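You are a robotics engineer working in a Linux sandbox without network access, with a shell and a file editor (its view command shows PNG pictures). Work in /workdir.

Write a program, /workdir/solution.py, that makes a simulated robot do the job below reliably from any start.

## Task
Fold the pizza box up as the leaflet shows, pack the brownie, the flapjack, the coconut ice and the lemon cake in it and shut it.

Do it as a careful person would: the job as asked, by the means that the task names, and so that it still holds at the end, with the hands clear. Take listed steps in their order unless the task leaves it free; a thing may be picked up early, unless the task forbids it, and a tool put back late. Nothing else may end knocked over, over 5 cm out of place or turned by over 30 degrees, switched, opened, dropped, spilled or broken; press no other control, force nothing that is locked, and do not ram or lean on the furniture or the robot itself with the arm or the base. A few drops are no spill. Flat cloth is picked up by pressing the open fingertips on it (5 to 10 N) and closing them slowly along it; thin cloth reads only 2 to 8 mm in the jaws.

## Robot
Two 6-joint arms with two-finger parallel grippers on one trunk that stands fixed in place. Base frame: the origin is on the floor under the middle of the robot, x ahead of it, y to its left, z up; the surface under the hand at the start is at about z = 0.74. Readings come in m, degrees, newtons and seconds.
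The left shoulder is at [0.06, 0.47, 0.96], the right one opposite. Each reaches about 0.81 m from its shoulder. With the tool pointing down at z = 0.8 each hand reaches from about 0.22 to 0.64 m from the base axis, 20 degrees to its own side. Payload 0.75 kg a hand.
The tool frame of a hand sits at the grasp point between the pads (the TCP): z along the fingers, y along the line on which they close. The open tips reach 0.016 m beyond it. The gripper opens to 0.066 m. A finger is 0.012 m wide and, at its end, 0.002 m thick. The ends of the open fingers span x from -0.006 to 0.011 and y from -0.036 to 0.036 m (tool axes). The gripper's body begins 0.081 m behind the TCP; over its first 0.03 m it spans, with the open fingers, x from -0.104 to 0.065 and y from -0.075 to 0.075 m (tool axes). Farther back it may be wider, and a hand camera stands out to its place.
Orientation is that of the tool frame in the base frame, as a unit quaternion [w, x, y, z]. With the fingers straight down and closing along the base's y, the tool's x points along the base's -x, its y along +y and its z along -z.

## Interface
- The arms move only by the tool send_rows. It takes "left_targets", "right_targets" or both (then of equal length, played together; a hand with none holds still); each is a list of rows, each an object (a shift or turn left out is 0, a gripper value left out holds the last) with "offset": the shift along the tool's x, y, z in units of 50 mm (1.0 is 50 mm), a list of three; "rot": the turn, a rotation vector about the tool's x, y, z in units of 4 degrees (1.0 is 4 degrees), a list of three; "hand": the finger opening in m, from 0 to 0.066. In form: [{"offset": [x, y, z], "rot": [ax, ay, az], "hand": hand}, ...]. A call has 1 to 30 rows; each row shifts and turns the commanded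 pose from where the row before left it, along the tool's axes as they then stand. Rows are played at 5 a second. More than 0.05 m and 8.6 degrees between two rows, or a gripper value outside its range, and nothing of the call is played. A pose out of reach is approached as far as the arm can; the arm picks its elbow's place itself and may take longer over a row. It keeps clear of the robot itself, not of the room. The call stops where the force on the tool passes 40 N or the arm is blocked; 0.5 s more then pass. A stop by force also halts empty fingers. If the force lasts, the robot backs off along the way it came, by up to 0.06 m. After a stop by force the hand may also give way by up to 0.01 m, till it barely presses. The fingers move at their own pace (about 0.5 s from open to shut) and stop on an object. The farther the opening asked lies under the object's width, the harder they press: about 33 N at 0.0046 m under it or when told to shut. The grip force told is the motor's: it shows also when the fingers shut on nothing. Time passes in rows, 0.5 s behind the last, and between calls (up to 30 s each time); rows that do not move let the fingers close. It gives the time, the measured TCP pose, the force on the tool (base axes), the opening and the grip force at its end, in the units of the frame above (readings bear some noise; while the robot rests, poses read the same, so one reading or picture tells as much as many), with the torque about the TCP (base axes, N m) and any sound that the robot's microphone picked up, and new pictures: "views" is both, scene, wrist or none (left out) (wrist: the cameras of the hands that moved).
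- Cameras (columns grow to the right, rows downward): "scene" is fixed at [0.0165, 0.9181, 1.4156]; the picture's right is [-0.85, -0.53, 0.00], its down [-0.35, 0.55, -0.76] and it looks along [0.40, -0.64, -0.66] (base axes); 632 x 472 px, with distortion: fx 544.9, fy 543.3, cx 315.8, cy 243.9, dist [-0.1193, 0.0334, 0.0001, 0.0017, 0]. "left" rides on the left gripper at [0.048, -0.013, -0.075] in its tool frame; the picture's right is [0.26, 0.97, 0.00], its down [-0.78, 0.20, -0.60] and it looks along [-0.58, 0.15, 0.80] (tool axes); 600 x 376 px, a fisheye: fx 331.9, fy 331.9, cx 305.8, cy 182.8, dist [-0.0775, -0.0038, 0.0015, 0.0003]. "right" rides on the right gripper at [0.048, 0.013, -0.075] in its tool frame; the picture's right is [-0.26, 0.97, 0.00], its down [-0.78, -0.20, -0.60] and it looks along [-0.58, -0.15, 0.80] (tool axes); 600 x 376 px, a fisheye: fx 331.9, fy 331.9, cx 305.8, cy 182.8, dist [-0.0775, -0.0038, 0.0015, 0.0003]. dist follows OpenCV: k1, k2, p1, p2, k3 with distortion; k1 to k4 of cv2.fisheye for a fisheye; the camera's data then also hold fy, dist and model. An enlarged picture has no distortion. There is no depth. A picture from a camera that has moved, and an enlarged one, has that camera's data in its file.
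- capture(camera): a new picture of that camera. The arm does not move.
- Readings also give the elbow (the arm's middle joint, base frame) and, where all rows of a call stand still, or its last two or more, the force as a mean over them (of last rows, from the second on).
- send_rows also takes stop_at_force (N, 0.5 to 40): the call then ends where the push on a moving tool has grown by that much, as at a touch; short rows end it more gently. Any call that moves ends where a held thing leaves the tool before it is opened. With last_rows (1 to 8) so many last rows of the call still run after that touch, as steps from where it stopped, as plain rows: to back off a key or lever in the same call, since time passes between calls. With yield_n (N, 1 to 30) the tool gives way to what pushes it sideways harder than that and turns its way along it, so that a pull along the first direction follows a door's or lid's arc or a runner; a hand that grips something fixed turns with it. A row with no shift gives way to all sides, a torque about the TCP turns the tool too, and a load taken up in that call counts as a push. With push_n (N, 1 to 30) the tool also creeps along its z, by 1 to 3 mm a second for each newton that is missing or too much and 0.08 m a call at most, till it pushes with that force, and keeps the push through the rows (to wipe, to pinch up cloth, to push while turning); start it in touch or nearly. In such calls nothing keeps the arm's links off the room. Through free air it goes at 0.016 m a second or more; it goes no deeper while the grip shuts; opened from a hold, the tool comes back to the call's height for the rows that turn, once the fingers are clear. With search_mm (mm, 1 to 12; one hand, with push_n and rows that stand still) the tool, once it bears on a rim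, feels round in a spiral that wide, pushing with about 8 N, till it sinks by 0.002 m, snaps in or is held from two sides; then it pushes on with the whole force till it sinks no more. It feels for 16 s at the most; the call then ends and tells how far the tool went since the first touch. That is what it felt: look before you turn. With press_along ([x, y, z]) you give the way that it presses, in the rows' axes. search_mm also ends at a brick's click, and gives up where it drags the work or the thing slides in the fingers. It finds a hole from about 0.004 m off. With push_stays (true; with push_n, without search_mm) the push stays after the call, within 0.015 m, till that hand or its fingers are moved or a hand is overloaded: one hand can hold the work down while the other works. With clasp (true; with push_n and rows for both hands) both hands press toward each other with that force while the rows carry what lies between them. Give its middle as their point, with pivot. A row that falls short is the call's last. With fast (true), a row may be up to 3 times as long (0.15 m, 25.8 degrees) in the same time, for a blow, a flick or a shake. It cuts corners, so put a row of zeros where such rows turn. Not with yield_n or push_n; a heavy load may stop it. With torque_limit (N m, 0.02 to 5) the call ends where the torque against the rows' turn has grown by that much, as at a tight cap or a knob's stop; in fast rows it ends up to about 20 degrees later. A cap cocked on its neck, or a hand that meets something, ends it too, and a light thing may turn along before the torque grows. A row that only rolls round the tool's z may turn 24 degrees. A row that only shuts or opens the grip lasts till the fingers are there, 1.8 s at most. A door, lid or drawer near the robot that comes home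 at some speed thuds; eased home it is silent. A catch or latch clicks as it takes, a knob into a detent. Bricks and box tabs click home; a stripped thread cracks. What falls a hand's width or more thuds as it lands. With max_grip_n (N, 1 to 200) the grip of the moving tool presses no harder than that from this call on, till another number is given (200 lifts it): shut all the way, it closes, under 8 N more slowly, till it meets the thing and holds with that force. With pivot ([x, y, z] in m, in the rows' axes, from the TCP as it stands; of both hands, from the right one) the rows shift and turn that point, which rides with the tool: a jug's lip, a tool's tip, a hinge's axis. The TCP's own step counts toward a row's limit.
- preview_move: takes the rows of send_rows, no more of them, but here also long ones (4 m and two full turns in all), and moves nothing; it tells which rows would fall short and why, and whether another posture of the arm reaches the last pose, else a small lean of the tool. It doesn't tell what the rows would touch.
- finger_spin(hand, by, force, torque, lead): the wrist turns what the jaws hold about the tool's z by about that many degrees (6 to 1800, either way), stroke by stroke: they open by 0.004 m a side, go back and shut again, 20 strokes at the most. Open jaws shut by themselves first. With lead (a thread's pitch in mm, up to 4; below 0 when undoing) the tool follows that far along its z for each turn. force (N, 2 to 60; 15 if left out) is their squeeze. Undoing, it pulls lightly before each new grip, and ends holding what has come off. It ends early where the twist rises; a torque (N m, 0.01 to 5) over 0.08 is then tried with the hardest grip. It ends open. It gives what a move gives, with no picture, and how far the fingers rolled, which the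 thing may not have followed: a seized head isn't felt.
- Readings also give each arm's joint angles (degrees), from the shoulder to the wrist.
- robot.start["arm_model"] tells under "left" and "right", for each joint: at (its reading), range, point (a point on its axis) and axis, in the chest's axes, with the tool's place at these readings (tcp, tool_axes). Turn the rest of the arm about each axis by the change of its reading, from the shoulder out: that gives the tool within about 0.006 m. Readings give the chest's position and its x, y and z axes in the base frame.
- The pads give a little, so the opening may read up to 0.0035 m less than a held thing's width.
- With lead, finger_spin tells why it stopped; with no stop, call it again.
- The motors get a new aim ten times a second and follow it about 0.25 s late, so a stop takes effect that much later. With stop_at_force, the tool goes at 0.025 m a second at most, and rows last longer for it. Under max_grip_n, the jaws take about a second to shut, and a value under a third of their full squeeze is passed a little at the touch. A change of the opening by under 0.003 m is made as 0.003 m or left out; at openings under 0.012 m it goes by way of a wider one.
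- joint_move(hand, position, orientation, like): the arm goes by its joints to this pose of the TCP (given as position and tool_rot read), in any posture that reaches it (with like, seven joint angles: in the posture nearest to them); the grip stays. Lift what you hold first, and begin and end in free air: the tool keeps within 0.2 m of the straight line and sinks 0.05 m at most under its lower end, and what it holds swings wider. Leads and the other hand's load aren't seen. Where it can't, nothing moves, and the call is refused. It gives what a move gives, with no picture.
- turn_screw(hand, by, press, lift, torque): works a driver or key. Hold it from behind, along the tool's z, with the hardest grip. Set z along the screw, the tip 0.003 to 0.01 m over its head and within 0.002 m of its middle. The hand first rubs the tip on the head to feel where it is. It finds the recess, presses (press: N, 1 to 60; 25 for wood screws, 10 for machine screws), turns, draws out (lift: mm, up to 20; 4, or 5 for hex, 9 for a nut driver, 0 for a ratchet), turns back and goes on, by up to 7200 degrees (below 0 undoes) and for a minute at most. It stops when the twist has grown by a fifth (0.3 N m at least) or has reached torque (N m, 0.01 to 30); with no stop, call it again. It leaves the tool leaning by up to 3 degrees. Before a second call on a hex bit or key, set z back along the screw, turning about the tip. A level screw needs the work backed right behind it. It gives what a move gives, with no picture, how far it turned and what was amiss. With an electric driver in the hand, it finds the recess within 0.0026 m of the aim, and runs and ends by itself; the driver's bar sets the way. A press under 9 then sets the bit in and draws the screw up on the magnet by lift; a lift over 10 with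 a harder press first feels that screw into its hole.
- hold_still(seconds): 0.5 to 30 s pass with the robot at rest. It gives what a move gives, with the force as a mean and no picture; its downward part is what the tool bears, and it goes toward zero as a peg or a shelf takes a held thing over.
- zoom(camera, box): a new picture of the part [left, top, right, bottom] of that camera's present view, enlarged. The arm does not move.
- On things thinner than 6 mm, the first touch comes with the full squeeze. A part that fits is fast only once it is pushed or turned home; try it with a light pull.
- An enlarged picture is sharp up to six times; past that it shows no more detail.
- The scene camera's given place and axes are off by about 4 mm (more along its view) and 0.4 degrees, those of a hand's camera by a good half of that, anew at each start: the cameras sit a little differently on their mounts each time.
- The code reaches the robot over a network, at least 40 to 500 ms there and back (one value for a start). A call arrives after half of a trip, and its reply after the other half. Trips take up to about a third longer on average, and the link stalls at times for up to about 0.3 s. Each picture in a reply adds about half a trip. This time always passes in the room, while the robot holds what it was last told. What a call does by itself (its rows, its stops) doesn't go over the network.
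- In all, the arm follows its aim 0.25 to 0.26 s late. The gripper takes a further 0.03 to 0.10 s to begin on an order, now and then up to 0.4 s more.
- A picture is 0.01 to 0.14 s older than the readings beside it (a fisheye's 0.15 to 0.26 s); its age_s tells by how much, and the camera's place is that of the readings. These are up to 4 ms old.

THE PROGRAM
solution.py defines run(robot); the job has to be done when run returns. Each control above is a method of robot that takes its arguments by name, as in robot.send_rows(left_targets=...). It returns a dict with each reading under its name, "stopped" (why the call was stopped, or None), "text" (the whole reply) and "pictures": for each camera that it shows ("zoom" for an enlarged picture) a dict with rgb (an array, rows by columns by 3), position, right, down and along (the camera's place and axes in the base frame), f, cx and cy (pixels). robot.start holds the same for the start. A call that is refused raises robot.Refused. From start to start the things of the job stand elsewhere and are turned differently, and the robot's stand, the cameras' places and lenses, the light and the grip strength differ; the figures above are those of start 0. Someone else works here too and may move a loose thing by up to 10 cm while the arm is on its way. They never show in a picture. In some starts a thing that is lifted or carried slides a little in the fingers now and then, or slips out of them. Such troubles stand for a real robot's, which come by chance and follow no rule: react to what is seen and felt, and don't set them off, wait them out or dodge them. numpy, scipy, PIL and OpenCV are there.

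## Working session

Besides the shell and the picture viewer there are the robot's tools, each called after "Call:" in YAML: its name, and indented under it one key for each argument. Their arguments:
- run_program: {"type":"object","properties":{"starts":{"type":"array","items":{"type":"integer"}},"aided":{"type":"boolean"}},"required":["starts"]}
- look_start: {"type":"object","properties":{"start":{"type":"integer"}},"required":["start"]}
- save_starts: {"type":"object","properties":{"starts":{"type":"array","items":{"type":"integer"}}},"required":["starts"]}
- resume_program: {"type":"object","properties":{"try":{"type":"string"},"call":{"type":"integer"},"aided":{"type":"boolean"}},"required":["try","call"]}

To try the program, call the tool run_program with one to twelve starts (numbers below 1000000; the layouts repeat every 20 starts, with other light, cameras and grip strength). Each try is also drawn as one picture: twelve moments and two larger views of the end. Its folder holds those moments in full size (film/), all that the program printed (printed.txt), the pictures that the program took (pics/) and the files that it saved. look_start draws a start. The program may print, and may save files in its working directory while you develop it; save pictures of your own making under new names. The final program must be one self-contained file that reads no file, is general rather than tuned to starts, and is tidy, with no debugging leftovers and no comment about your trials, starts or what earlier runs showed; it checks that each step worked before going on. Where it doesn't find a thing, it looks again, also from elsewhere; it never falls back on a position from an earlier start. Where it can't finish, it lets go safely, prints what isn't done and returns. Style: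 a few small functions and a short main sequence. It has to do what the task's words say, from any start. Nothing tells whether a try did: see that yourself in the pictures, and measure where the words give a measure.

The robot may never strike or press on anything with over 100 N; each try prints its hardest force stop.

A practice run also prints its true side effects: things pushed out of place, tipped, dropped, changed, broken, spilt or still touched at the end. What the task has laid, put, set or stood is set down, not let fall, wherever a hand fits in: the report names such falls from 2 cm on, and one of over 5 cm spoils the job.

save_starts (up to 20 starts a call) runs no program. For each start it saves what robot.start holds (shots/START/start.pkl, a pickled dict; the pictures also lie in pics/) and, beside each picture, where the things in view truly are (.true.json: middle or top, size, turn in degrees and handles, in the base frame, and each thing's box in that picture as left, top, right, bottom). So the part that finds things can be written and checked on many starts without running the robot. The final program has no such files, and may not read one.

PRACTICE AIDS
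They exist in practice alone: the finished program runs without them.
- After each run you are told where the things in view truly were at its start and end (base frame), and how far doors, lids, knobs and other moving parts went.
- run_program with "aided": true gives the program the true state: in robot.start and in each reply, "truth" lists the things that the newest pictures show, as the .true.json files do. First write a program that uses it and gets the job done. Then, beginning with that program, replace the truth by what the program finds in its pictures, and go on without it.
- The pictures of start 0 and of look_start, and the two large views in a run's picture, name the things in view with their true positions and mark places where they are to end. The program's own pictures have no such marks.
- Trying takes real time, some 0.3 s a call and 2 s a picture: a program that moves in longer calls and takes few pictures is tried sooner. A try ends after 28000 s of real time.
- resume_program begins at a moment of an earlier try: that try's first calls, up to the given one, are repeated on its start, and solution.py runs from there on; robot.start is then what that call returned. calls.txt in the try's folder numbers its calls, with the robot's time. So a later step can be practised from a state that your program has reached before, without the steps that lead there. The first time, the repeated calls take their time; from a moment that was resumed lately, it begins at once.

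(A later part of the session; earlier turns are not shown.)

```bash
cd /workdir; S=fold_front ./sum.sh 17 2 5 8 16 19 0 1 9 12 3 10 | cut -c1-900
```

```text
#0
 front: | r37 [369,181,-8] I=7 STOPslip STOPslip r51 I=20 r28 r131 I=81 | r33 F=8(+4) r58 F=23 r96 UNSEEN576(39,94) F=53(-4) I=66(+8) NS=80(+5) I=66(+19) UNSEEN582(103,43) @588
 lock_front: > [350,183,32] NS=88 [333,209,33] T=1(+8) I=82(-6) NS=88(-10) [316,238,35] > [344,186,32] [329,213,33] [311,237,34] e5,-8,1 F=53(+8) T=1(+36) [297,261,36] F=44 T=1(+9) TROUBLE Trouble('the inner wall is not locked')
 lid: | > [402,117,0] r22 fw=5 r46 STOP40 [424,107,10] fw=21(-5) r161 fw=82 r165 fw=91 | r22 nw=6 r71 nw=28 r161 nw=84 | r30 [442,107,14] fl=9 r81 fl=36 r112 fl=59(-4) @972
#1
 front: | > [321,224,2] r37 I=8(+4) STOPslip STOPslip r51 I=25 r122 I=64 r166 I=93 | r49 F=17(-6) r25 r96 F=54 I=76(+6) @551
 lock_front: UNSEEN554(116,150) > [356,189,33] [340,214,34] T=1(+12) I=94(-12) [318,244,35] > [337,195,34] [313,227,35] e5,-5,-1 T=2(+41) [302,244,36] T=1(+12) > [348,198,34] [331,226,35] TROUBLE Trouble('the inner wall is not locked')
 lid: | > [392,166,2] r22 fw=5 STOP41 r39 fw=21(-4) r160 fw=82 | r28 nw=9 r80 nw=37 r161 STOPslip nw=89 | r47 [430,158,14] fl=20(+7) r103 STOPslip e-5,-1,0 fl=54 @904
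#2
 front: | > [346,206,0] r37 I=8 r60 I=28 r130 I=81 | r33 F=9 r42 F=17 r35 F=26(-5) r93 F=50 I=69(+5) @543
 lock_front: > [350,190,32] [334,216,33] T=1(+8) I=81(-7) [316,241,34] > [344,195,33] [329,221,33] [316,244,34] > [342,195,33] [312,242,34] TROUBLE Trouble('the inner wall is not locked')
 lid: | > [385,149,1] r22 fw=5 STOP40 r39 [401,141,8] fw=21(-4) r162 fw=84 | r45 nw=20 r95 nw=42 r162 nw=86 | r30 [436,138,13] fl=8 r80 fl=35 r113 fl=61 @922
#3
 front: | r37 [381,228,-15] I=7 r59 STOPslip I=24 r129 I=80 r171 T=9(-9) I=92(+8) | r49 F=17 STOPslip r72 F=46(+4) @544
 lock_front: > [353,171,16] [338,221,17] T=9(+10) > [354,172,17] [337,223,18] > [354,172,16] [337,224,17] > [355,171,16] UNSEEN655(39,194) [339,219,18] I=93(-13) NS=80(-8) > [349,171,16] UNSEEN688(42,211) [333,221,17] TROUBLE Trouble('the inner wall is not locked')
 lid: | > [412,145,0] r22 fw=5 r24 fw=12 r80 fw=33 r158 fw=88 | r45 nw=21 STOPslip r88 nw=55 r166 nw=90(-4) | r47 [455,131,14] fl=19(+7) r109 fl=57(-4) @936
#5
 front: | r37 [442,216,-7] I=5 > [317,186,-1] r40 I=8 r43 r46 I=16 r43 r107 I=53 r156 I=93 | r33 F=8(+4) r61 F=22(+4) r95 F=51 I=76(+4) @658
 lock_front: > [356,194,31] [337,220,32] T=1(+13) I=94(-11) [312,257,33] > [345,192,32] [320,230,33] [299,267,34] > [348,192,32] [328,220,33] e5,-9,0 F=51(+11) T=1(+33) I=94(-18) TROUBLE Trouble('the inner wall is not locked')
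 lid: | UNSEEN780(73,111) T=1(+18) F=51(-8) I=94(-11) > [378,150,1] r22 fw=5 r47 [401,140,9] fw=23(-5) r158 T=1(+12) fw=85 | r45 nw=20(-4) r157 nw=82 r164 nw=91 | STOP40 r5 [415,136,11] r47 [446,132,17] fl=19(+4) r116 fl=55(-4) @1046
#8
 front: | r37 [364,175,-5] I=8 r43 I=18 r87 I=39 STOPslip STOPslip r117 I=82 | r49 F=17 STOPslip r22 r80 STOPslip F=39 r95 F=53 I=67(+6) @625
 lock_front: > [363,188,23] [350,214,24] T=1(+8) I=83(-7) > [369,189,16] [360,217,17] > [370,191,16] [361,221,17] > [369,190,15] [360,220,16] > [369,190,16] [363,221,16] TROUBLE Trouble('the inner wall is not locked')
 lid: | r28 fw=10 r79 fw=33 r158 fw=85 | > [400,161,-8] r45 nw=22 STOPslip STOPslip r95 nw=48 r164 nw=90 | r38 [437,150,-4] fl=14(+7) r91 [451,138,-1] fl=38 r110 fl=57(-4) @1009
#9
 front: | r37 [371,169,-7] I=8 r62 I=29 > [342,187,-1] r129 I=81 | r33 F=10 r61 F=21 r92 F=52(+4) @529
 lock_front: > [344,186,31] [325,208,31] T=1(+8) [306,232,31] I=82(-8) > [337,194,32] STOPslip [316,217,32] e6,-10,0 T=1(+40) [299,252,38] e25,-33,1 F=19(+66) T=2(+21) I=91(-9) NS=88(-11) [300,271,40] e24,-30,0 TROUBLE Trouble('the inner wall is not locked')
 lid: | UNSEEN641(12,98) UNSEEN644(45,123) GUARD645 UNSEEN650(3,120) UNSEEN653(45,126) GUARD654 UNSEEN659(7,112) UNSEEN662(43,126) GUARD663 UNSEEN668(5,139) UNSEEN671(30,128) GUARD672 UNSEEN677(6,123) UNSEEN680(24,125) GUARD681 UNSEEN686(5,133) UNSEEN689(31,127) GUARD690 UNSEEN695(5,133) UNSEEN698(24,129) GUARD699 UNSEEN704(10,121) UNSEEN707(30,126) GUARD708 UNSEEN713(5,141) UNSEEN716(24,132) GUARD717 UNSEEN722(5,142) UNSEEN725(23,127) GUARD726 UNSEEN731(4,138) UNSEEN734(21,131) GUARD735 UNSEEN740(5,135) UNSEEN743(22,127) GUARD744 UNSEEN749(5,149) UNSEEN752(28,130) GUARD753 TROUBLE Trouble('the far wing panel is not folded')
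#10
 front: | r37 [358,183,-7] I=7 r60 I=26 r130 I=80 | r33 F=9(+5) r60 F=24 r96 F=52 I=64 @723
 lock_front: e-5,2,-1 > [338,181,31] [325,202,31] I=81(-5) F=90 T=57 I=121 NS=90 nf=90 FS=90 ff=90 click, click T=78 I=101 @781
 lid: | > [400,118,-1] r22 fw=6 STOP40 r37 fw=22(-4) r155 fw=85 | r45 nw=20 r159 nw=76 r158 nw=86 | r11 [428,104,6] r22 [456,102,12] fl=6 r72 fl=36 r112 fl=60(-5) @1052
 raise_lid: > [349,172,-1] UNSEEN1096(9,281) B=37 UNSEEN1102(84,51) @1109
 pack: > [287,33,-9] cake brow UNSEEN 1129 376,-146,19,18 e-30,67,-5 cake brow seen 1132 408,-214,19,24 e2,-1,1 cake brow seen 1144 409,-214,19,26 e3,-1,2 MOVED brownie [0.326, 0.063, 0.817] [0.324, 0.062, 0.754] 81.0 0 cake brow seen 1157 326,62,14,82 e2,0,2 cake flap UNSEEN 1168 404,-228,19,18 e-37,63,-7 cake flap seen 1171 448,-289,11,26 e7,2,0 > MOVED brownie [0.325, 0.062, 0.754] [0.362, 0.111, 0.756] 90.0 1 [330,76,0] cake flap seen 1193 442,-283,11,26 e1,8,0 cake flap seen 1196 441,-284,11,24 e0,7,-1 MOVED flapjack [0.3, 0.102, 0.827] [0.297, 0.101, 0.759] 90.0 1 cake flap UNSEEN 1210 299,108,14,0 e2,7,0 cake flap UNSEEN 1213 370,-88,12,0 e73,-189,0 cake flap seen 1216 299,101,14,2 e2,0,2 cake coco UNSEEN 1227 470,-114,19,21 e-22,59,-10 cake coco seen 1230 496,-172,19,32 e4,1,0 cake coco seen 1240 496,-174,19,32 e4,-1,0 MOVED coconut ice [0.366, 0.049, 0.822] [0.366, 0.049, 0.758]
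 shut_lid: B=91 lid=67(+4) MOVED brownie [0.362, 0.111, 0.754] [0.361, 0.127, 0.754] 90.0 0 MOVED flapjack [0.297, 0.102, 0.754] [0.296, 0.117, 0.754] 91.0 0 MOVED coconut ice [0.366, 0.05, 0.754] [0.366, 0.065, 0.754] 90.0 0 MOVED lemon cake [0.298, 0.03, 0.754] [0.298, 0.045, 0.754] 90.0 0 STOP40 MOVED brownie [0.37, 0.115, 0.754] [0.371, 0.058, 0.754] 92.0 0 MOVED flapjack [0.305, 0.105, 0.754] [0.306, 0.046, 0.754] 92.0 0 MOVED coconut ice [0.374, 0.053, 0.754] [0.377, -0.003, 0.754] 92.0 0 MOVED lemon cake [0.306, 0.033, 0.754] [0.31, -0.024, 0.754] 92.0 0 UNSEEN1374(2,150) [341,19,2] B=38(+50) lid=78(-7) nb=108(-23) fb=109(-17) MOVED brownie [0.371, 0.057, 0.754] [0.346, 0.07, 0.754] 98.0 0 MOVED flapjack [0.307, 0.046, 0.754] [0.282, 0.052, 0.754] 98.0 0 MOVED coconut ice [0.378, -0.004, 0.754] [0.356, 0.01, 0.754] 97.0 0 MOVED lemon cake [0.31, -0.025, 0.754] [0.291, -0.018, 0.75
#12
 front: | r37 [419,244,-10] I=6(+4) > [369,243,7] r58 I=27 r129 I=81 | r33 F=11 r58 F=20 r77 F=40 r93 F=52 I=66(+5) @522
 lock_front: e-5,2,-1 > [341,183,32] [324,210,32] T=1(+8) I=82(-7) [307,235,33] > [339,187,32] [322,212,33] [305,238,33] > [338,187,32] [322,212,33] TROUBLE Trouble('the inner wall is not locked')
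 lid: | > [429,174,8] r22 fw=5 r46 [446,170,13] fw=25(-6) r105 fw=49 r163 fw=90 | r45 nw=21 STOPslip r84 nw=45 r161 nw=86 | r47 [479,161,18] fl=19(+7) r93 fl=45 r114 fl=63(-4) @927
#16
 front: | UNSEEN460(100,20) r37 I=10 r57 I=22 r108 I=53 r157 I=93 | r40 F=12(-7) r61 F=24 r93 F=52 I=77(+5) @635
 lock_front: > [339,166,31] [321,195,32] T=2(+15) I=94(-8) [304,223,32] e5,-9,1 T=2(+43) > [332,174,32] e5,-10,0 F=52(+8) [301,225,36] F=19 T=2(+13) I=93(-14) > [337,169,31] NOREACH F=19(+16) [309,237,31] e2,-7,-1 T=-1(+22) I=83(+4) TROUBLE Trouble('the inner wall is not locked')
 lid: | T=-1(+13) I=83(-8) > [390,114,15] r16 fw=4 r46 [408,113,21] F=14(+8) fw=21 STOPslip r94 fw=52 r162 fw=91 | > [419,23,9] r45 nw=19 r161 UNSEEN938(96,27) nw=83 r160 UNSEEN962(112,26) nw=89(-9) | r30 [432,19,9] fl=10(+4) r82 fl=38 r110 fl=60(-5) @1041
#17
 front: | r30 [358,182,-5] r40 [371,187,-10] I=10 r45 I=23(+5) r129 I=81 | r49 F=17 r29 STOPslip r25 r96 F=54 I=68(+4) @597
 lock_front: > [353,183,31] [339,210,32] T=1(+8) I=82(-7) [325,236,32] > [341,186,33] [322,216,34] [306,241,34] > [351,190,32] [336,217,33] TROUBLE Trouble('the inner wall is not locked')
 lid: | > [390,130,0] r22 fw=6 r46 fw=23(-4) STOPslip r95 fw=52 r162 fw=89 | r45 nw=21 r159 nw=82 r160 nw=90 | r47 [429,112,13] fl=18(+5) STOPslip r81 [437,98,14] fl=43 r113 fl=62(-4) @992
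#19
 front: | r37 [427,195,-13] I=6 > [337,190,0] r58 STOPslip I=25 r130 I=80 | r49 F=16(-4) r76 F=30(+5) r97 UNSEEN496(10,91) F=53(-4) I=64(+10) NS=73(+8) UNSEEN499(91,43) UNSEEN502(33,84) UNSEEN505(21,109) @508
 lock_front: UNSEEN511(163,140) UNSEEN514(182,35) > [340,187,32] NS=83 [328,209,32] I=80(-6) [310,229,33] > [344,192,32] [328,216,33] [313,236,34] > [344,193,32] [328,217,33] TROUBLE Trouble('the inner wall is not locked')
 lid: | > [367,136,1] STOP40 r16 fw=5 STOP42 r29 fw=13 STOPslip STOPslip r79 STOPslip fw=50 r161 fw=91 | > [375,163,-7] STOP41 r22 nw=9 r77 nw=38 r160 nw=87 | r47 [417,145,1] fl=17(+5) STOPslip r75 [430,143,3] fl=50 r112 fl=63(-4) @923
```

```bash
cd /workdir; awk '/--- lock_front/{f=1} f' runs/067_start2/log.txt | head -32 | cut -c1-150; echo; awk '/--- lock_front/{f=1} f' runs/067_start10/log.txt | head -70 | cut -c1-150 | tail -48; grep -n -A22 "^def roll_point" /tmp/dev_v7/ops.py; grep -n -A24 "^def roll_over" /tmp/dev_v7/ops.py | tail -20
```

```text
--- lock_front
l#544 @283,199,125 e4,-1,-1 F2,-2,-1 M0,2 a1,-3 g65.7/0
l#545 @283,199,125 e3,0,-1 F3,-3,0 M6,5 a1,-3 g65.7/0
  seen 546 [368,229,-10] e5,-5,-1 n228,10 F=50 I=69(+5) NS=78 nf=82 nb=97(-12) FS=80 ff=81 fb=98(-6)
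  carry 360,188,32
l#547 @283,241,124 e0,0,0 F1,-3,0 M2,1 a1,-3 g33.7/0
l#548 @283,241,79 e0,0,1 F1,-1,1 M0,4 a-1,-3 g33.7/0
l#549 @283,241,29 e0,0,0 F0,0,1 M0,4 a2,-1 g33.7/0
l#550 @283,241,29 e1,0,-1 F2,0,5 M4,-10 a2,-2 g2.0/30 nf=86 NS=89 [361,230,-11]
l#551 @282,139,29 e2,0,-1 F-2,2,1 M9,1 a1,-1 g2.0/30 [350,190,32]
l#552 @282,139,29 e2,-1,-1 F-1,3,0 M-4,0 a3,0 g21.8/0 nf=82 NS=80
l#553 @282,139,79 e1,1,-2 F0,0,-2 M0,0 a2,-1 g21.8/0
l#554 @305,106,125 e0,0,-2 F-3,3,-1 M1,1 a2,-1 g66.0/0
l#555 @305,106,125 e0,0,-2 F-1,2,0 M-1,0 a3,-2 g66.0/0
  seen 556 [350,190,32] e9,-6,0 n267,1 F=49 I=69(+5) NS=80 nf=82 nb=97(-12) FS=80 ff=80 fb=98(-6)
  room 15 34 
l#557 @463,83,123 e0,4,-3 F-3,2,0 M0,-2 a3,-1 g53.8/0
l#558 @463,83,108 e1,3,-3 F1,0,1 M0,2 a4,-1 g53.8/0
l#559 @442,118,53 e1,0,2 F4,-5,3 M8,11 a-5,-1 g51.2/0 I=101 nf=92 T=4 F=69 ff=96 [349,192,32]
l#560 @428,140,47 e0,0,-2 F4,-4,6 M15,11 a-4,4 g42.2/0 nf=125 NS=91 F=92 ff=129 FS=92
l#561 @429,139,57 e0,1,-2 F-4,3,1 M1,-3 a2,3 g42.2/0 nf=86 NS=81 F=72 ff=86 FS=83 [342,202,33]
l#562 @431,136,33 e1,1,18 F-4,2,20 M40,43 a2,3 g35.3/12 I=111 nf=88 NS=86 F=74 FS=86 [345,199,33]
l#563 @426,144,57 e2,0,-2 F-3,4,0 M-7,0 a2,2 g40.6/0 I=103 nf=85 NS=81 F=68 FS=83 [340,208,33]
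l#564 @428,140,33 e1,3,14 F-2,3,19 M60,54 a1,4 g35.6/13 I=117 nf=88 NS=90 F=72 ff=89 FS=90 [342,205,33]
l#565 @423,148,57 e0,0,-3 F-3,4,1 M0,-4 a2,-1 g40.6/0 I=104 nf=85 NS=82 F=68 ff=86 FS=83 [336,213,33]
l#566 @426,144,33 e-1,1,16 F-5,4,20 M53,56 a3,5 g35.6/14 I=114 nf=88 NS=90 ff=88 FS=90 [336,212,33]
l#567 @421,152,57 e0,-1,-3 F-4,5,1 M-1,0 a3,3 g40.9/1 I=103 nf=85 NS=82 ff=86 FS=83 [334,216,33]
l#568 @423,148,33 e-1,2,15 F-3,3,20 M44,40 a-1,4 g34.3/15 I=116 nf=88 NS=90 F=72 ff=88 FS=90 [336,214,33]
l#569 @423,148,33 e0,1,6 F1,0,4 M13,4 a-6,-1 g66.0/0 F=79 [335,216,33]
l#570 @423,148,128 e3,-1,-1 F0,0,-2 M1,-4 a0,2 g66.0/0 I=81 nf=82 T=1 NS=80 F=51 ff=82 FS=83 [334,216,33]
l#571 @303,102,125 e1,-2,0 F2,-4,0 M3,0 a3,1 g66.0/0
l#572 @303,102,125 e0,-2,0 F2,-4,-1 M3,2 a3,1 g66.0/0

l#743 @411,131,33 e3,1,19 F-4,4,23 M48,53 a1,-4 g38.9/13 FS=84 F=83 ff=108 T=1 nf=92 I=103 [339,181,31]
l#744 @406,139,57 e2,-1,-4 F-2,3,2 M-7,-1 a-1,-2 g41.4/1 FS=81 F=76 ff=89 nf=86 I=101 [331,191,31]
l#745 @409,135,33 e2,1,10 F-1,0,8 M14,9 a-1,-4 g33.1/4 FS=89 NS=89 F=81 T=5 nf=89 I=118 [334,188,31]
l#746 @404,143,57 e2,-1,-4 F-4,2,1 M-2,-3 a1,0 g41.6/1 FS=81 NS=81 F=72 ff=86 T=2 nf=86 I=103 [327,197,31]
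l#747 @406,139,33 e3,0,11 F-1,1,16 M30,31 a0,-2 g32.2/7 FS=90 NS=90 F=78 ff=89 T=4 nf=89 I=118 [331,194,31]
l#748 @401,147,57 e0,0,-4 F-3,4,0 M-5,-3 a1,-2 g42.3/1 FS=82 NS=82 F=72 ff=86 nf=86 I=103 [323,202,31]
l#749 @404,143,33 e2,1,11 F-3,1,19 M48,45 a1,-1 g32.2/8 FS=90 NS=90 F=78 ff=89 nf=89 I=118 [327,199,31]
l#750 @404,143,33 e2,1,11 F2,-2,2 M6,8 a-1,-3 g65.9/0 FS=86 NS=86 F=76 I=112 [327,200,31]
l#751 @404,143,128 e2,-2,-5 F0,-1,-2 M5,-3 a-2,1 g65.9/0 FS=76 NS=80 F=52 ff=81 T=1 nf=81 I=81 [325,202,31]
l#752 @283,99,125 e2,-1,-1 F1,-3,-1 M1,-2 a-1,1 g65.9/0
l#753 @283,99,125 e1,-1,-2 F1,-2,0 M5,0 a-2,-1 g65.9/0
  seen 754 [325,202,31] e2,-1,0 n245,0 F=52 T=1(+7) I=81(-5) NS=80 nf=81 nb=96(-11) FS=76 ff=81 fb=98(-6)
  room 12 34 
l#755 @425,109,111 e4,1,-3 F-2,3,0 M-4,1 a-2,1 g53.8/0
l#756 @425,109,108 e4,1,-3 F-1,1,0 M-5,-1 a-1,-1 g53.8/0
l#757 @409,135,53 e4,-2,2 F-2,2,11 M20,24 a-5,-4 g51.1/1 F=67 ff=101 T=3 nf=89 I=101
l#758 @396,157,47 e4,0,0 F2,-3,9 M23,17 a-6,-6 g40.3/2 FS=92 NS=88 F=90 ff=138 nf=121
l#759 @396,157,57 e1,-1,-4 F-3,2,1 M-5,3 a-1,1 g40.1/0 FS=81 NS=81 F=76 ff=98 nf=87 [319,209,31]
l#760 @399,153,33 e1,3,4 F0,0,4 M6,4 a-1,-1 g31.0/3 FS=89 NS=89 F=85 ff=89 T=5 nf=89 I=125 [324,204,31]
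l#761 @403,145,20 e5,1,7 F-1,2,11 M19,14 a1,-9 g17.8/12 F=90 T=25 I=134 [330,198,30]
l#762 @403,145,20 e5,0,6 F-1,-1,6 M4,10 a-4,-9 g16.0/17 T=31 I=132
l#763 @403,145,19 e6,-1,4 F-4,2,15 M8,22 a-4,-9 g11.3/17 T=46 I=127
l#764 @403,145,19 e7,-2,1 F-1,0,9 M1,16 a-3,-11 g11.0/6 T=53 I=123
r#765 @378,-23,117 e0,5,2 F-1,-4,0 M-2,2 a-1,1 g0.0/24 T=56
r#766 @308,93,147 e-1,5,-1 F-2,-5,0 M-3,-6 a-3,1 g0.0/24 I=121
r#767 @308,93,147 e-1,6,-1 F-2,-6,0 M0,-5 a-2,1 g0.0/24
  seen 768 [330,198,30] e2,0,1 n157,5 F=90 T=57 I=121 NS=90 nf=90 nb=96(-11) FS=90 ff=90 fb=98(-6)
r#769 @324,96,66 e4,2,1 F-2,-6,0 M-4,2 a-3,-3 g0.0/24 T=58
r#770 @324,96,66 e3,1,1 F2,6,-1 M-6,2 a-1,-5 g0.0/24
r#771 @324,96,66 e-1,1,0 F2,6,-1 M-5,3 a0,-4 g0.0/23 [330,199,30]
r#772 @324,96,56 e-4,0,1 F0,-2,16 M-18,-17 a3,8 g0.0/23 T=66 I=114
r#773 @324,96,56 e-5,0,1 F4,1,20 M-13,-24 a12,20 g0.0/24 T=75 I=106
  HEARD 774 ['heard: click, click']
r#774 @324,96,56 e-5,0,0 F4,-1,27 M-4,-31 a18,32 g0.0/23 T=80 I=101 heard: click, click
r#775 @380,-27,117 e-4,1,0 F2,3,-1 M3,0 a0,0 g0.0/23 [329,198,30]
l#776 @403,145,19 e5,-2,-3 F-2,2,0 M-2,0 a0,-5 g30.1/0 T=78
l#777 @403,145,114 e2,0,-2 F0,1,-1 M-4,-1 a2,-2 g30.1/0
r#778 @280,-410,210 e1,2,3 F2,1,0 M-1,-3 a2,-2 g65.9/0
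l#779 @275,118,125 e0,-4,2 F2,-2,0 M1,5 a-5,-1 g66.1/0
l#780 @275,118,125 e1,-2,2 F1,-3,-1 M-4,0 a-2,-2 g66.1/0
  seen 781 [329,198,30] e4,-4,1 n267,2 F=90(+5) T=78 I=101 NS=90 nf=90 nb=96(-11) FS=90 ff=90 fb=98(-6)
CKPT lock_front 781 t1206
--- fold_lid
-- far wing
l#782 @285,451,125 e1,-4,-2 F1,-1,0 M0,3 a0,-4 g66.1/0
l#783 @285,451,125 e0,-4,-2 F2,0,0 M-3,2 a-1,-3 g66.1/0
  seen 784 [329,198,30] e3,1,1 n162,8 F=90 T=78 I=101 NS=90 nf=90 nb=96(-11) FS=90 ff=90 fb=98(-6)
  carry 400,118,0
263:def roll_point(box, inner, z, gap, lean=0, press=0):
264-    """The left hand across the front wall, with the fingertip inside the box at v = `inner` and the other lower by `lean`."""
265-    R = rot(box.axes() @ X, lean) @ tool(box.place[2], 11, box.place[2])
266-    return box.at(30, inner, z) - R[:, 1] * gap / 2, R, gap, push(box.axes() @ vec(0, 0.3, -1) * press)
267-
268-
269-def roll_over(hand, box):
270-    """With the front wall half up, push the inner wall down over the ears and pinch the two walls together.
271-
272-    The inner wall first drags the ears in; they spring back under it as the hand eases off."""
273-    at = lambda *values: roll_point(box, *values)
274-    _, v, z = (box.point('inner', 0, -184) - box.at(0, 0)) @ box.axes()
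275-    hand.travel(*at(v - 2, 108, 54)[:3])
276-    hand.move(at(v - 2, max(z, 64) + 8, 54), at(min(v + 8, -74), max(z, 66) - 6, 56, 4), at(-74, 60, 58, 6, 4), step=12)
277-    hand.move(at(-60, 54, 58, 9, 9), at(-54, 53, 58, 9, 12), step=6)
278-    for _ in range(3):
279-        hand.move(at(-56, 58, 60, 9, 2), at(-58, 59, 60, 9, 1), at(-58, 52, 58, 9, 6), step=4)
280-        hand.move(at(-56, 49, 42, 9, 10), at(-61, 42, 35, 8, 9), at(-68, 36, 28, 6, 9), step=5, max_grip_n=14)
281-        if hand.pose()[0][2] < 41:
282-            break
283-    else:
284-        return False
285-    hand.move(at(-76, 26, 19, 3, 8), at(-82, 20, 11, 0, 5), step=5, max_grip_n=14)
274-    _, v, z = (box.point('inner', 0, -184) - box.at(0, 0)) @ box.axes()
275-    hand.travel(*at(v - 2, 108, 54)[:3])
276-    hand.move(at(v - 2, max(z, 64) + 8, 54), at(min(v + 8, -74), max(z, 66) - 6, 56, 4), at(-74, 60, 58, 6, 4), step=12)
277-    hand.move(at(-60, 54, 58, 9, 9), at(-54, 53, 58, 9, 12), step=6)
278-    for _ in range(3):
279-        hand.move(at(-56, 58, 60, 9, 2), at(-58, 59, 60, 9, 1), at(-58, 52, 58, 9, 6), step=4)
280-        hand.move(at(-56, 49, 42, 9, 10), at(-61, 42, 35, 8, 9), at(-68, 36, 28, 6, 9), step=5, max_grip_n=14)
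281-        if hand.pose()[0][2] < 41:
282-            break
283-    else:
284-        return False
285-    hand.move(at(-76, 26, 19, 3, 8), at(-82, 20, 11, 0, 5), step=5, max_grip_n=14)
286-    hand.grip(0, 20)
287-    hand.move((*at(-83, 19, 10)[:2], None, push(-6 * Z)))
288-    hand.grip(0, 8)
289-    return 6.5 < hand.gap < 17
290-
291-
292-def press_way(box):
293-    """The right hand's shut fingertips coming down on the front wall's top."""
```

```bash
cd /workdir; cat tmp/plan.py tmp/lib.py tmp/ed.py; awk '/--- shut_lid/{f=1} f' runs/067_start10/log.txt | grep -v MOVED | head -50 | cut -c1-170
```

```text
from lib import *
def stages(b):
    box=b.box; F=box.folds; L,R=b.left,b.right
    yield 'FS',lambda:straddles(b,'far side')
    F['far side']=78
    yield 'NS',lambda:straddles(b,'near side')
    F['near side']=78
    for name in EARS:
        su,sv=np.sign(PANELS[name][1]); ang=163 if sv>0 else 142
        yield SH[name],lambda:{0:[(R,pin_way(box,-62*su*(sv<0),-184,3)),(L,[ear_point(box,name,0,78,36)]+[ear_point(box,name,f) for f in np.linspace(0,ang,9)])]}
        F[name]=90
    yield 'I',lambda:straddles(b,'inner')
    F['inner']=80
    yield 'F',lambda:straddles(b,'front')
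    F['front']=50
    yield 'lock',lambda:{0:[(R,press_way(box)),(L,[roll_point(box,*v) for v in (((-100, 90), 54, 4), ((-74, 60), 52, 16), ((-82, 19), 11, 0))])]}
    F.update({'front':90,'top':79,'inner':100,'near side':89,'far side':89})
    for n in ('far wing','near wing','flap'):
        yield SH[n],lambda:straddles(b,n)
        F[n]=84 if 'wing' in n else 55
    yield 'raise',lambda:{0:[(R, pin_way(box, -86.5, -50, 53)), (L, [lift_point(box, angle) for angle in (0, 30, 60, 85, 106)])]}
    F['back']=38
    yield 'shut',lambda:{0:[(L, push_way(box, (20, 60, 100, 130, 159)) + backstop_way(box)),(R, [tuck_point(box, 161, 212, 30, 60), tuck_point(box, 161, 165, 32), tuck_point(box, 180, 210, 20)])]}
if __name__=='__main__':
  for n in map(int,sys.argv[1:]):
    b=loadbench(sorted(glob.glob(f'/workdir/runs/*_start{n}/ck_survey.pkl'))[-1]); b.stops=0
    out=f'#{n} '
    b.carry=lambda way,place: setattr(b.box,'place',place.copy())
    for name,o in stages(b):
        moved=b.arrange(o()); moved=b.arrange(o()) or moved
        best=np.minimum(b.rooms(o(),PLACES).max(0),b.box_room(PLACES)).max()
        out+=f' {name}'+(f'[{ints(b.box.place)}]' if moved else '')+f'{b.room(o()):.0f}'+(f'/{best:.0f}' if b.room(o())<5 else '')
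    print(out,flush=True)
import sys,glob,pickle,os,json
for f in ('arm','see','cake','cal','room','ops','lid','pack','main'): exec(open(f'/workdir/dev/{f}.py').read())
sys.path.insert(0,'/workdir/tmp'); from viz import sheet
np.set_printoptions(suppress=True, linewidth=200, precision=1)
def made(cls, d):
    o = cls.__new__(cls); vars(o).update(d); return o
def loadview(f,hands=None):
    d=pickle.load(open(f,'rb')); h=made(Hand,{'gains':np.ones(3),**d,'side':1 if d['name']=='left' else -1})
    if hands: h=hands[h.side<0]; h.q=d['q']
    v=View(d['picture'],h); b=d['truth'].get('pizza box')
    t=Box([b['centre'][0]*1000,b['centre'][1]*1000,b['yaw']],{**dict.fromkeys(NAMES,0.0),**d['known']}) if b else None
    return v,t,d
def loadbench(f):
    s=pickle.load(open(f,'rb')); L,R=(made(Hand,{'gains':np.ones(3),**d}) for d in s['hands'])
    L.other,R.other=R,L
    return made(Bench,dict(left=L,right=R,box=made(Box,s['box']),table=made(Table,s['table']),cakes=s['cakes']))
def ints(v): return ','.join(f'{round(x)}' for x in v)
SH={'near side': 'NS', 'far side': 'FS', 'near front ear': 'nf', 'far front ear': 'ff', 'near back ear': 'nb', 'far back ear': 'fb', 'front': 'F', 'top': 'T', 'inner': 'I','back': 'B', 'lid': 'lid', 'near wing': 'nw', 'far wing': 'fw', 'flap': 'fl', 'floor': ''}

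def survey_of(run,n):
    d=f'/workdir/runs/{run}_start{n}'; b=loadbench(d+'/ck_survey.pkl'); calls=pickle.load(open(d+'/ck_survey.pkl','rb'))['calls']
    V=[loadview(f,(b.left,b.right))[0] for f in sorted(glob.glob(d+'/view*')) if int(f[-8:-4])<=calls]
    if run=='059':
        for v in V[:16]: v.develop(); v.balance()
        for v in V: v.develop()
    return b,V
def cloud(gap):
    B=lambda x0,x1,y0,y1,z0,z1: np.stack(np.meshgrid(*[np.linspace(a,b,int(abs(b-a)/8)+2) for a,b in ((x0,x1),(y0,y1),(z0,z1))]),-1).reshape(-1,3)
    P=[B(-22,18,-75,75,-114,-88),B(40,64,-28,28,-110,-86),B(-115,-30,-24,24,-154,-105),B(-35,35,-35,35,-260,-114)]
    for z in np.arange(0,88,8): 
        w=min(28,6+.344*z); P+=[B(-w,w,s*gap/2,s*(gap/2+2+min(26,.445*z)),-z,-z) for s in (1,-1)]
    return np.concatenate(P)
def apart(a,b):
    from scipy.spatial import cKDTree
    return cKDTree(a[0]+cloud(a[2] or 0)@a[1].T).query(b[0]+cloud(b[2] or 0)@b[1].T)[0].min()
def sub(f,a,b):
    f='/workdir/dev/'+f+'.py'; s=open(f).read(); assert s.count(a)==1,(f,s.count(a),a); open(f,'w').write(s.replace(a,b))
def between(f,a,b,new):
    f='/workdir/dev/'+f+'.py'; s=open(f).read(); assert s.count(a)==1,(f,s.count(a),a); i=s.index(a); j=s.index(b,i) if b else len(s); open(f,'w').write(s[:i]+new+s[j:])
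--- shut_lid
r#1344 @280,-410,210 e1,-2,4 F2,0,-1 M-2,2 a-3,-1 g66.1/0
l#1345 @332,116,213 e0,-2,3 F-2,3,-2 M8,1 a3,3 g65.9/0
l#1346 @332,116,213 e0,-3,3 F-2,2,-1 M-3,2 a2,2 g65.9/0
l#1347 @332,116,213 e0,-3,3 F-2,2,0 M1,1 a2,2 g65.9/0
  seen 1348 [330,76,0] e3,-1,1 n135,0 F=90 T=77 I=102 B=36 lid=-1 fl=56 NS=88 nw=85 nf=90 nb=96(-11) FS=89 fw=85 ff=90 fb=97(-5)
  room 20 77 
l#1349 @329,429,213 e3,1,2 F2,1,0 M2,3 a3,0 g0.0/26
l#1350 @329,429,67 e-3,0,4 F1,-1,1 M-3,-2 a1,1 g0.0/26
l#1352 @332,99,80 e3,-4,5 F-1,2,3 M1,0 a-3,-1 g0.0/26 B=91 lid=67 fw=87 [330,77,0]
r#1353 @333,-23,164 e-4,3,0 F-2,-2,0 M-4,1 a-4,1 g43.0/0
r#1354 @333,-23,164 e-3,4,0 F-1,0,0 M-4,2 a0,-1 g43.0/0
  seen 1355 [330,77,0] e4,-4,0 n184,1 F=90 T=77 I=102 B=91 lid=67(+4) fl=55 NS=88 nw=87(-4) nf=90 nb=96(-11) FS=89 fw=87 ff=90 fb=97(-5)
r#1356 @335,-25,110 e-2,0,2 F1,0,2 M-6,0 a0,2 g43.0/0
r#1357 @335,-25,110 e0,1,0 F-1,-2,-1 M-3,2 a-1,0 g43.0/0
r#1358 @334,-1,96 e1,1,0 F-2,-5,2 M5,-7 a2,2 g42.8/0 lid=77 [330,92,0]
l#1359 @333,188,32 e3,-8,22 F-10,13,35 M-13,41 a-21,-11 g0.0/26 lid=72 [333,89,0]
  STOP 1360 stopped in row 2 (left hand): the force on the tool passed its limit at 40 N (the readings
  STOPPED the left arm was held up
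l#1361 @338,177,52 e-1,1,-1 F-1,0,-1 M-1,-3 a1,0 g0.0/26 nb=99 fl=58 [338,83,0]
r#1362 @335,0,95 e1,-1,0 F-1,0,1 M2,4 a-2,0 g43.0/1 fl=56
r#1363 @335,0,95 e3,0,0 F2,1,1 M0,2 a1,-2 g66.1/0 nb=97 lid=69
r#1364 @335,-7,129 e0,-4,0 F0,1,-2 M3,-2 a-2,0 g66.1/0 lid=58 [338,82,0]
l#1365 @337,178,52 e-1,0,0 F1,-2,-1 M4,1 a0,0 g0.0/26
l#1366 @337,178,52 e-1,2,-1 F1,-1,1 M0,1 a0,0 g28.1/0 [338,79,0]
l#1367 @337,185,128 e1,-1,2 F-1,0,-2 M-2,-2 a-2,1 g28.1/0 B=89
r#1368 @280,-410,210 e4,-1,6 F2,2,1 M3,-3 a-1,-3 g66.1/0 B=60 fb=96 lid=47 fw=85
l#1369 @280,410,270 e0,-1,1 F2,0,1 M-5,-1 a-2,1 g66.1/0 B=49 lid=42
l#1370 @334,113,150 e20,3,38 F-3,14,29 M-89,28 a-36,-35 g64.6/0 B=36 fb=101 nb=100 lid=78 [340,20,2]
l#1372 @334,113,150 e21,1,37 F-2,10,37 M-100,30 a-41,-37 g64.4/0 fb=106 nb=105 [341,20,2]
l#1373 @334,113,150 e21,0,37 F-2,10,37 M-101,30 a-43,-38 g64.6/0 fb=109 nb=108 [341,19,2]
  UNSEEN 1374 [341,19,2] e-7,54,-2 n2,150 F=90 T=77 I=102 B=38(+50) lid=78(-7) fl=56 NS=88 nw=85 nf=90 nb=108(-23) FS=88 fw=85 ff=90 fb=109(-17)
l#1375 @290,160,240 e2,0,0 F2,-2,1 M-3,-4 a-3,-2 g66.1/0 B=49 fb=99 nb=98 lid=45 [316,30,8]
l#1376 @290,160,240 e1,1,0 F3,-3,0 M3,-5 a-2,-1 g66.1/0
  UNSEEN 1377 [316,30,8] e18,43,-8 n12,118 F=90 T=77 I=102 B=49(+39) lid=45(+26) fl=56 NS=88 nw=85 nf=90 nb=98(-12) FS=88 fw=85 ff=90 fb=99(-7)
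l#1378 @294,153,150 e0,-3,7 F0,-2,5 M-13,10 a-9,-3 g66.1/0 B=0 lid=100 fl=118
l#1379 @294,153,150 e0,-3,6 F1,-2,5 M-11,1 a-7,-3 g66.1/0
  UNSEEN 1380 [316,30,8] e18,43,-8 n26,121 F=90 T=77 I=102 B=0(+88) lid=100(-29) fl=119(-61) NS=88 nw=85 nf=90 nb=97(-12) FS=88 fw=85 ff=90 fb=99(-7)
l#1381 @290,243,240 e-2,-2,1 F2,-2,-1 M0,0 a-1,0 g66.1/0 B=17 lid=49 fl=65
l#1382 @290,243,240 e-2,-2,1 F3,-2,1 M-1,-1 a-1,0 g66.1/0
  UNSEEN 1383 [316,30,8] e18,43,-8 n0,424 F=90 T=77 I=102 B=17(+70) lid=49(+22) fl=65(-7) NS=88 nw=85 nf=90 nb=97(-12) FS=88 fw=85 ff=90 fb=98(-7)
l#1384 @373,183,150 e2,2,6 F-3,4,9 M42,2 a-3,-4 g66.1/0 B=-0 lid=67 fw=81
l#1385 @373,183,150 e2,1,6 F-4,4,9 M38,5 a-4,-5 g66.1/0 [316,30,7]
  UNSEEN 1386 [316,30,7] e18,43,-7 n0,186 F=90 T=77 I=102 B=-0(+88) lid=67(+4) fl=65(-7) NS=88 nw=85 nf=90 nb=97(-12) FS=88 fw=80(+4) ff=90 fb=98(-7)
l#1387 @290,160,240 e1,0,0 F0,0,-1 M-4,0 a-1,0 g66.1/0 B=12 lid=48 [308,30,13]
l#1388 @290,160,240 e1,0,1 F0,0,-1 M-6,-2 a-1,0 g66.1/0
  UNSEEN 1389 [308,30,13] e26,43,-13 n0,173 F=90 T=77 I=102 B=12(+75) lid=48(+23) fl=64(-6) NS=88 nw=85 nf=90 nb=97(-12) FS=88 fw=81 ff=90 fb=98(-6)
l#1390 @334,63,150 e1,0,0 F-2,4,0 M1,5 a0,0 g66.1/0
l#1391 @334,63,150 e1,-1,-1 F-1,2,1 M0,3 a0,0 g66.1/0
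  UNSEEN 1392 [308,30,13] e26,43,-13 n6,161 F=90 T=77 I=102 B=12(+75) lid=48(+23) fl=64(-6) NS=88 nw=85 nf=90 nb=97(-12) FS=88 fw=81 ff=90 fb=98(-6)
```

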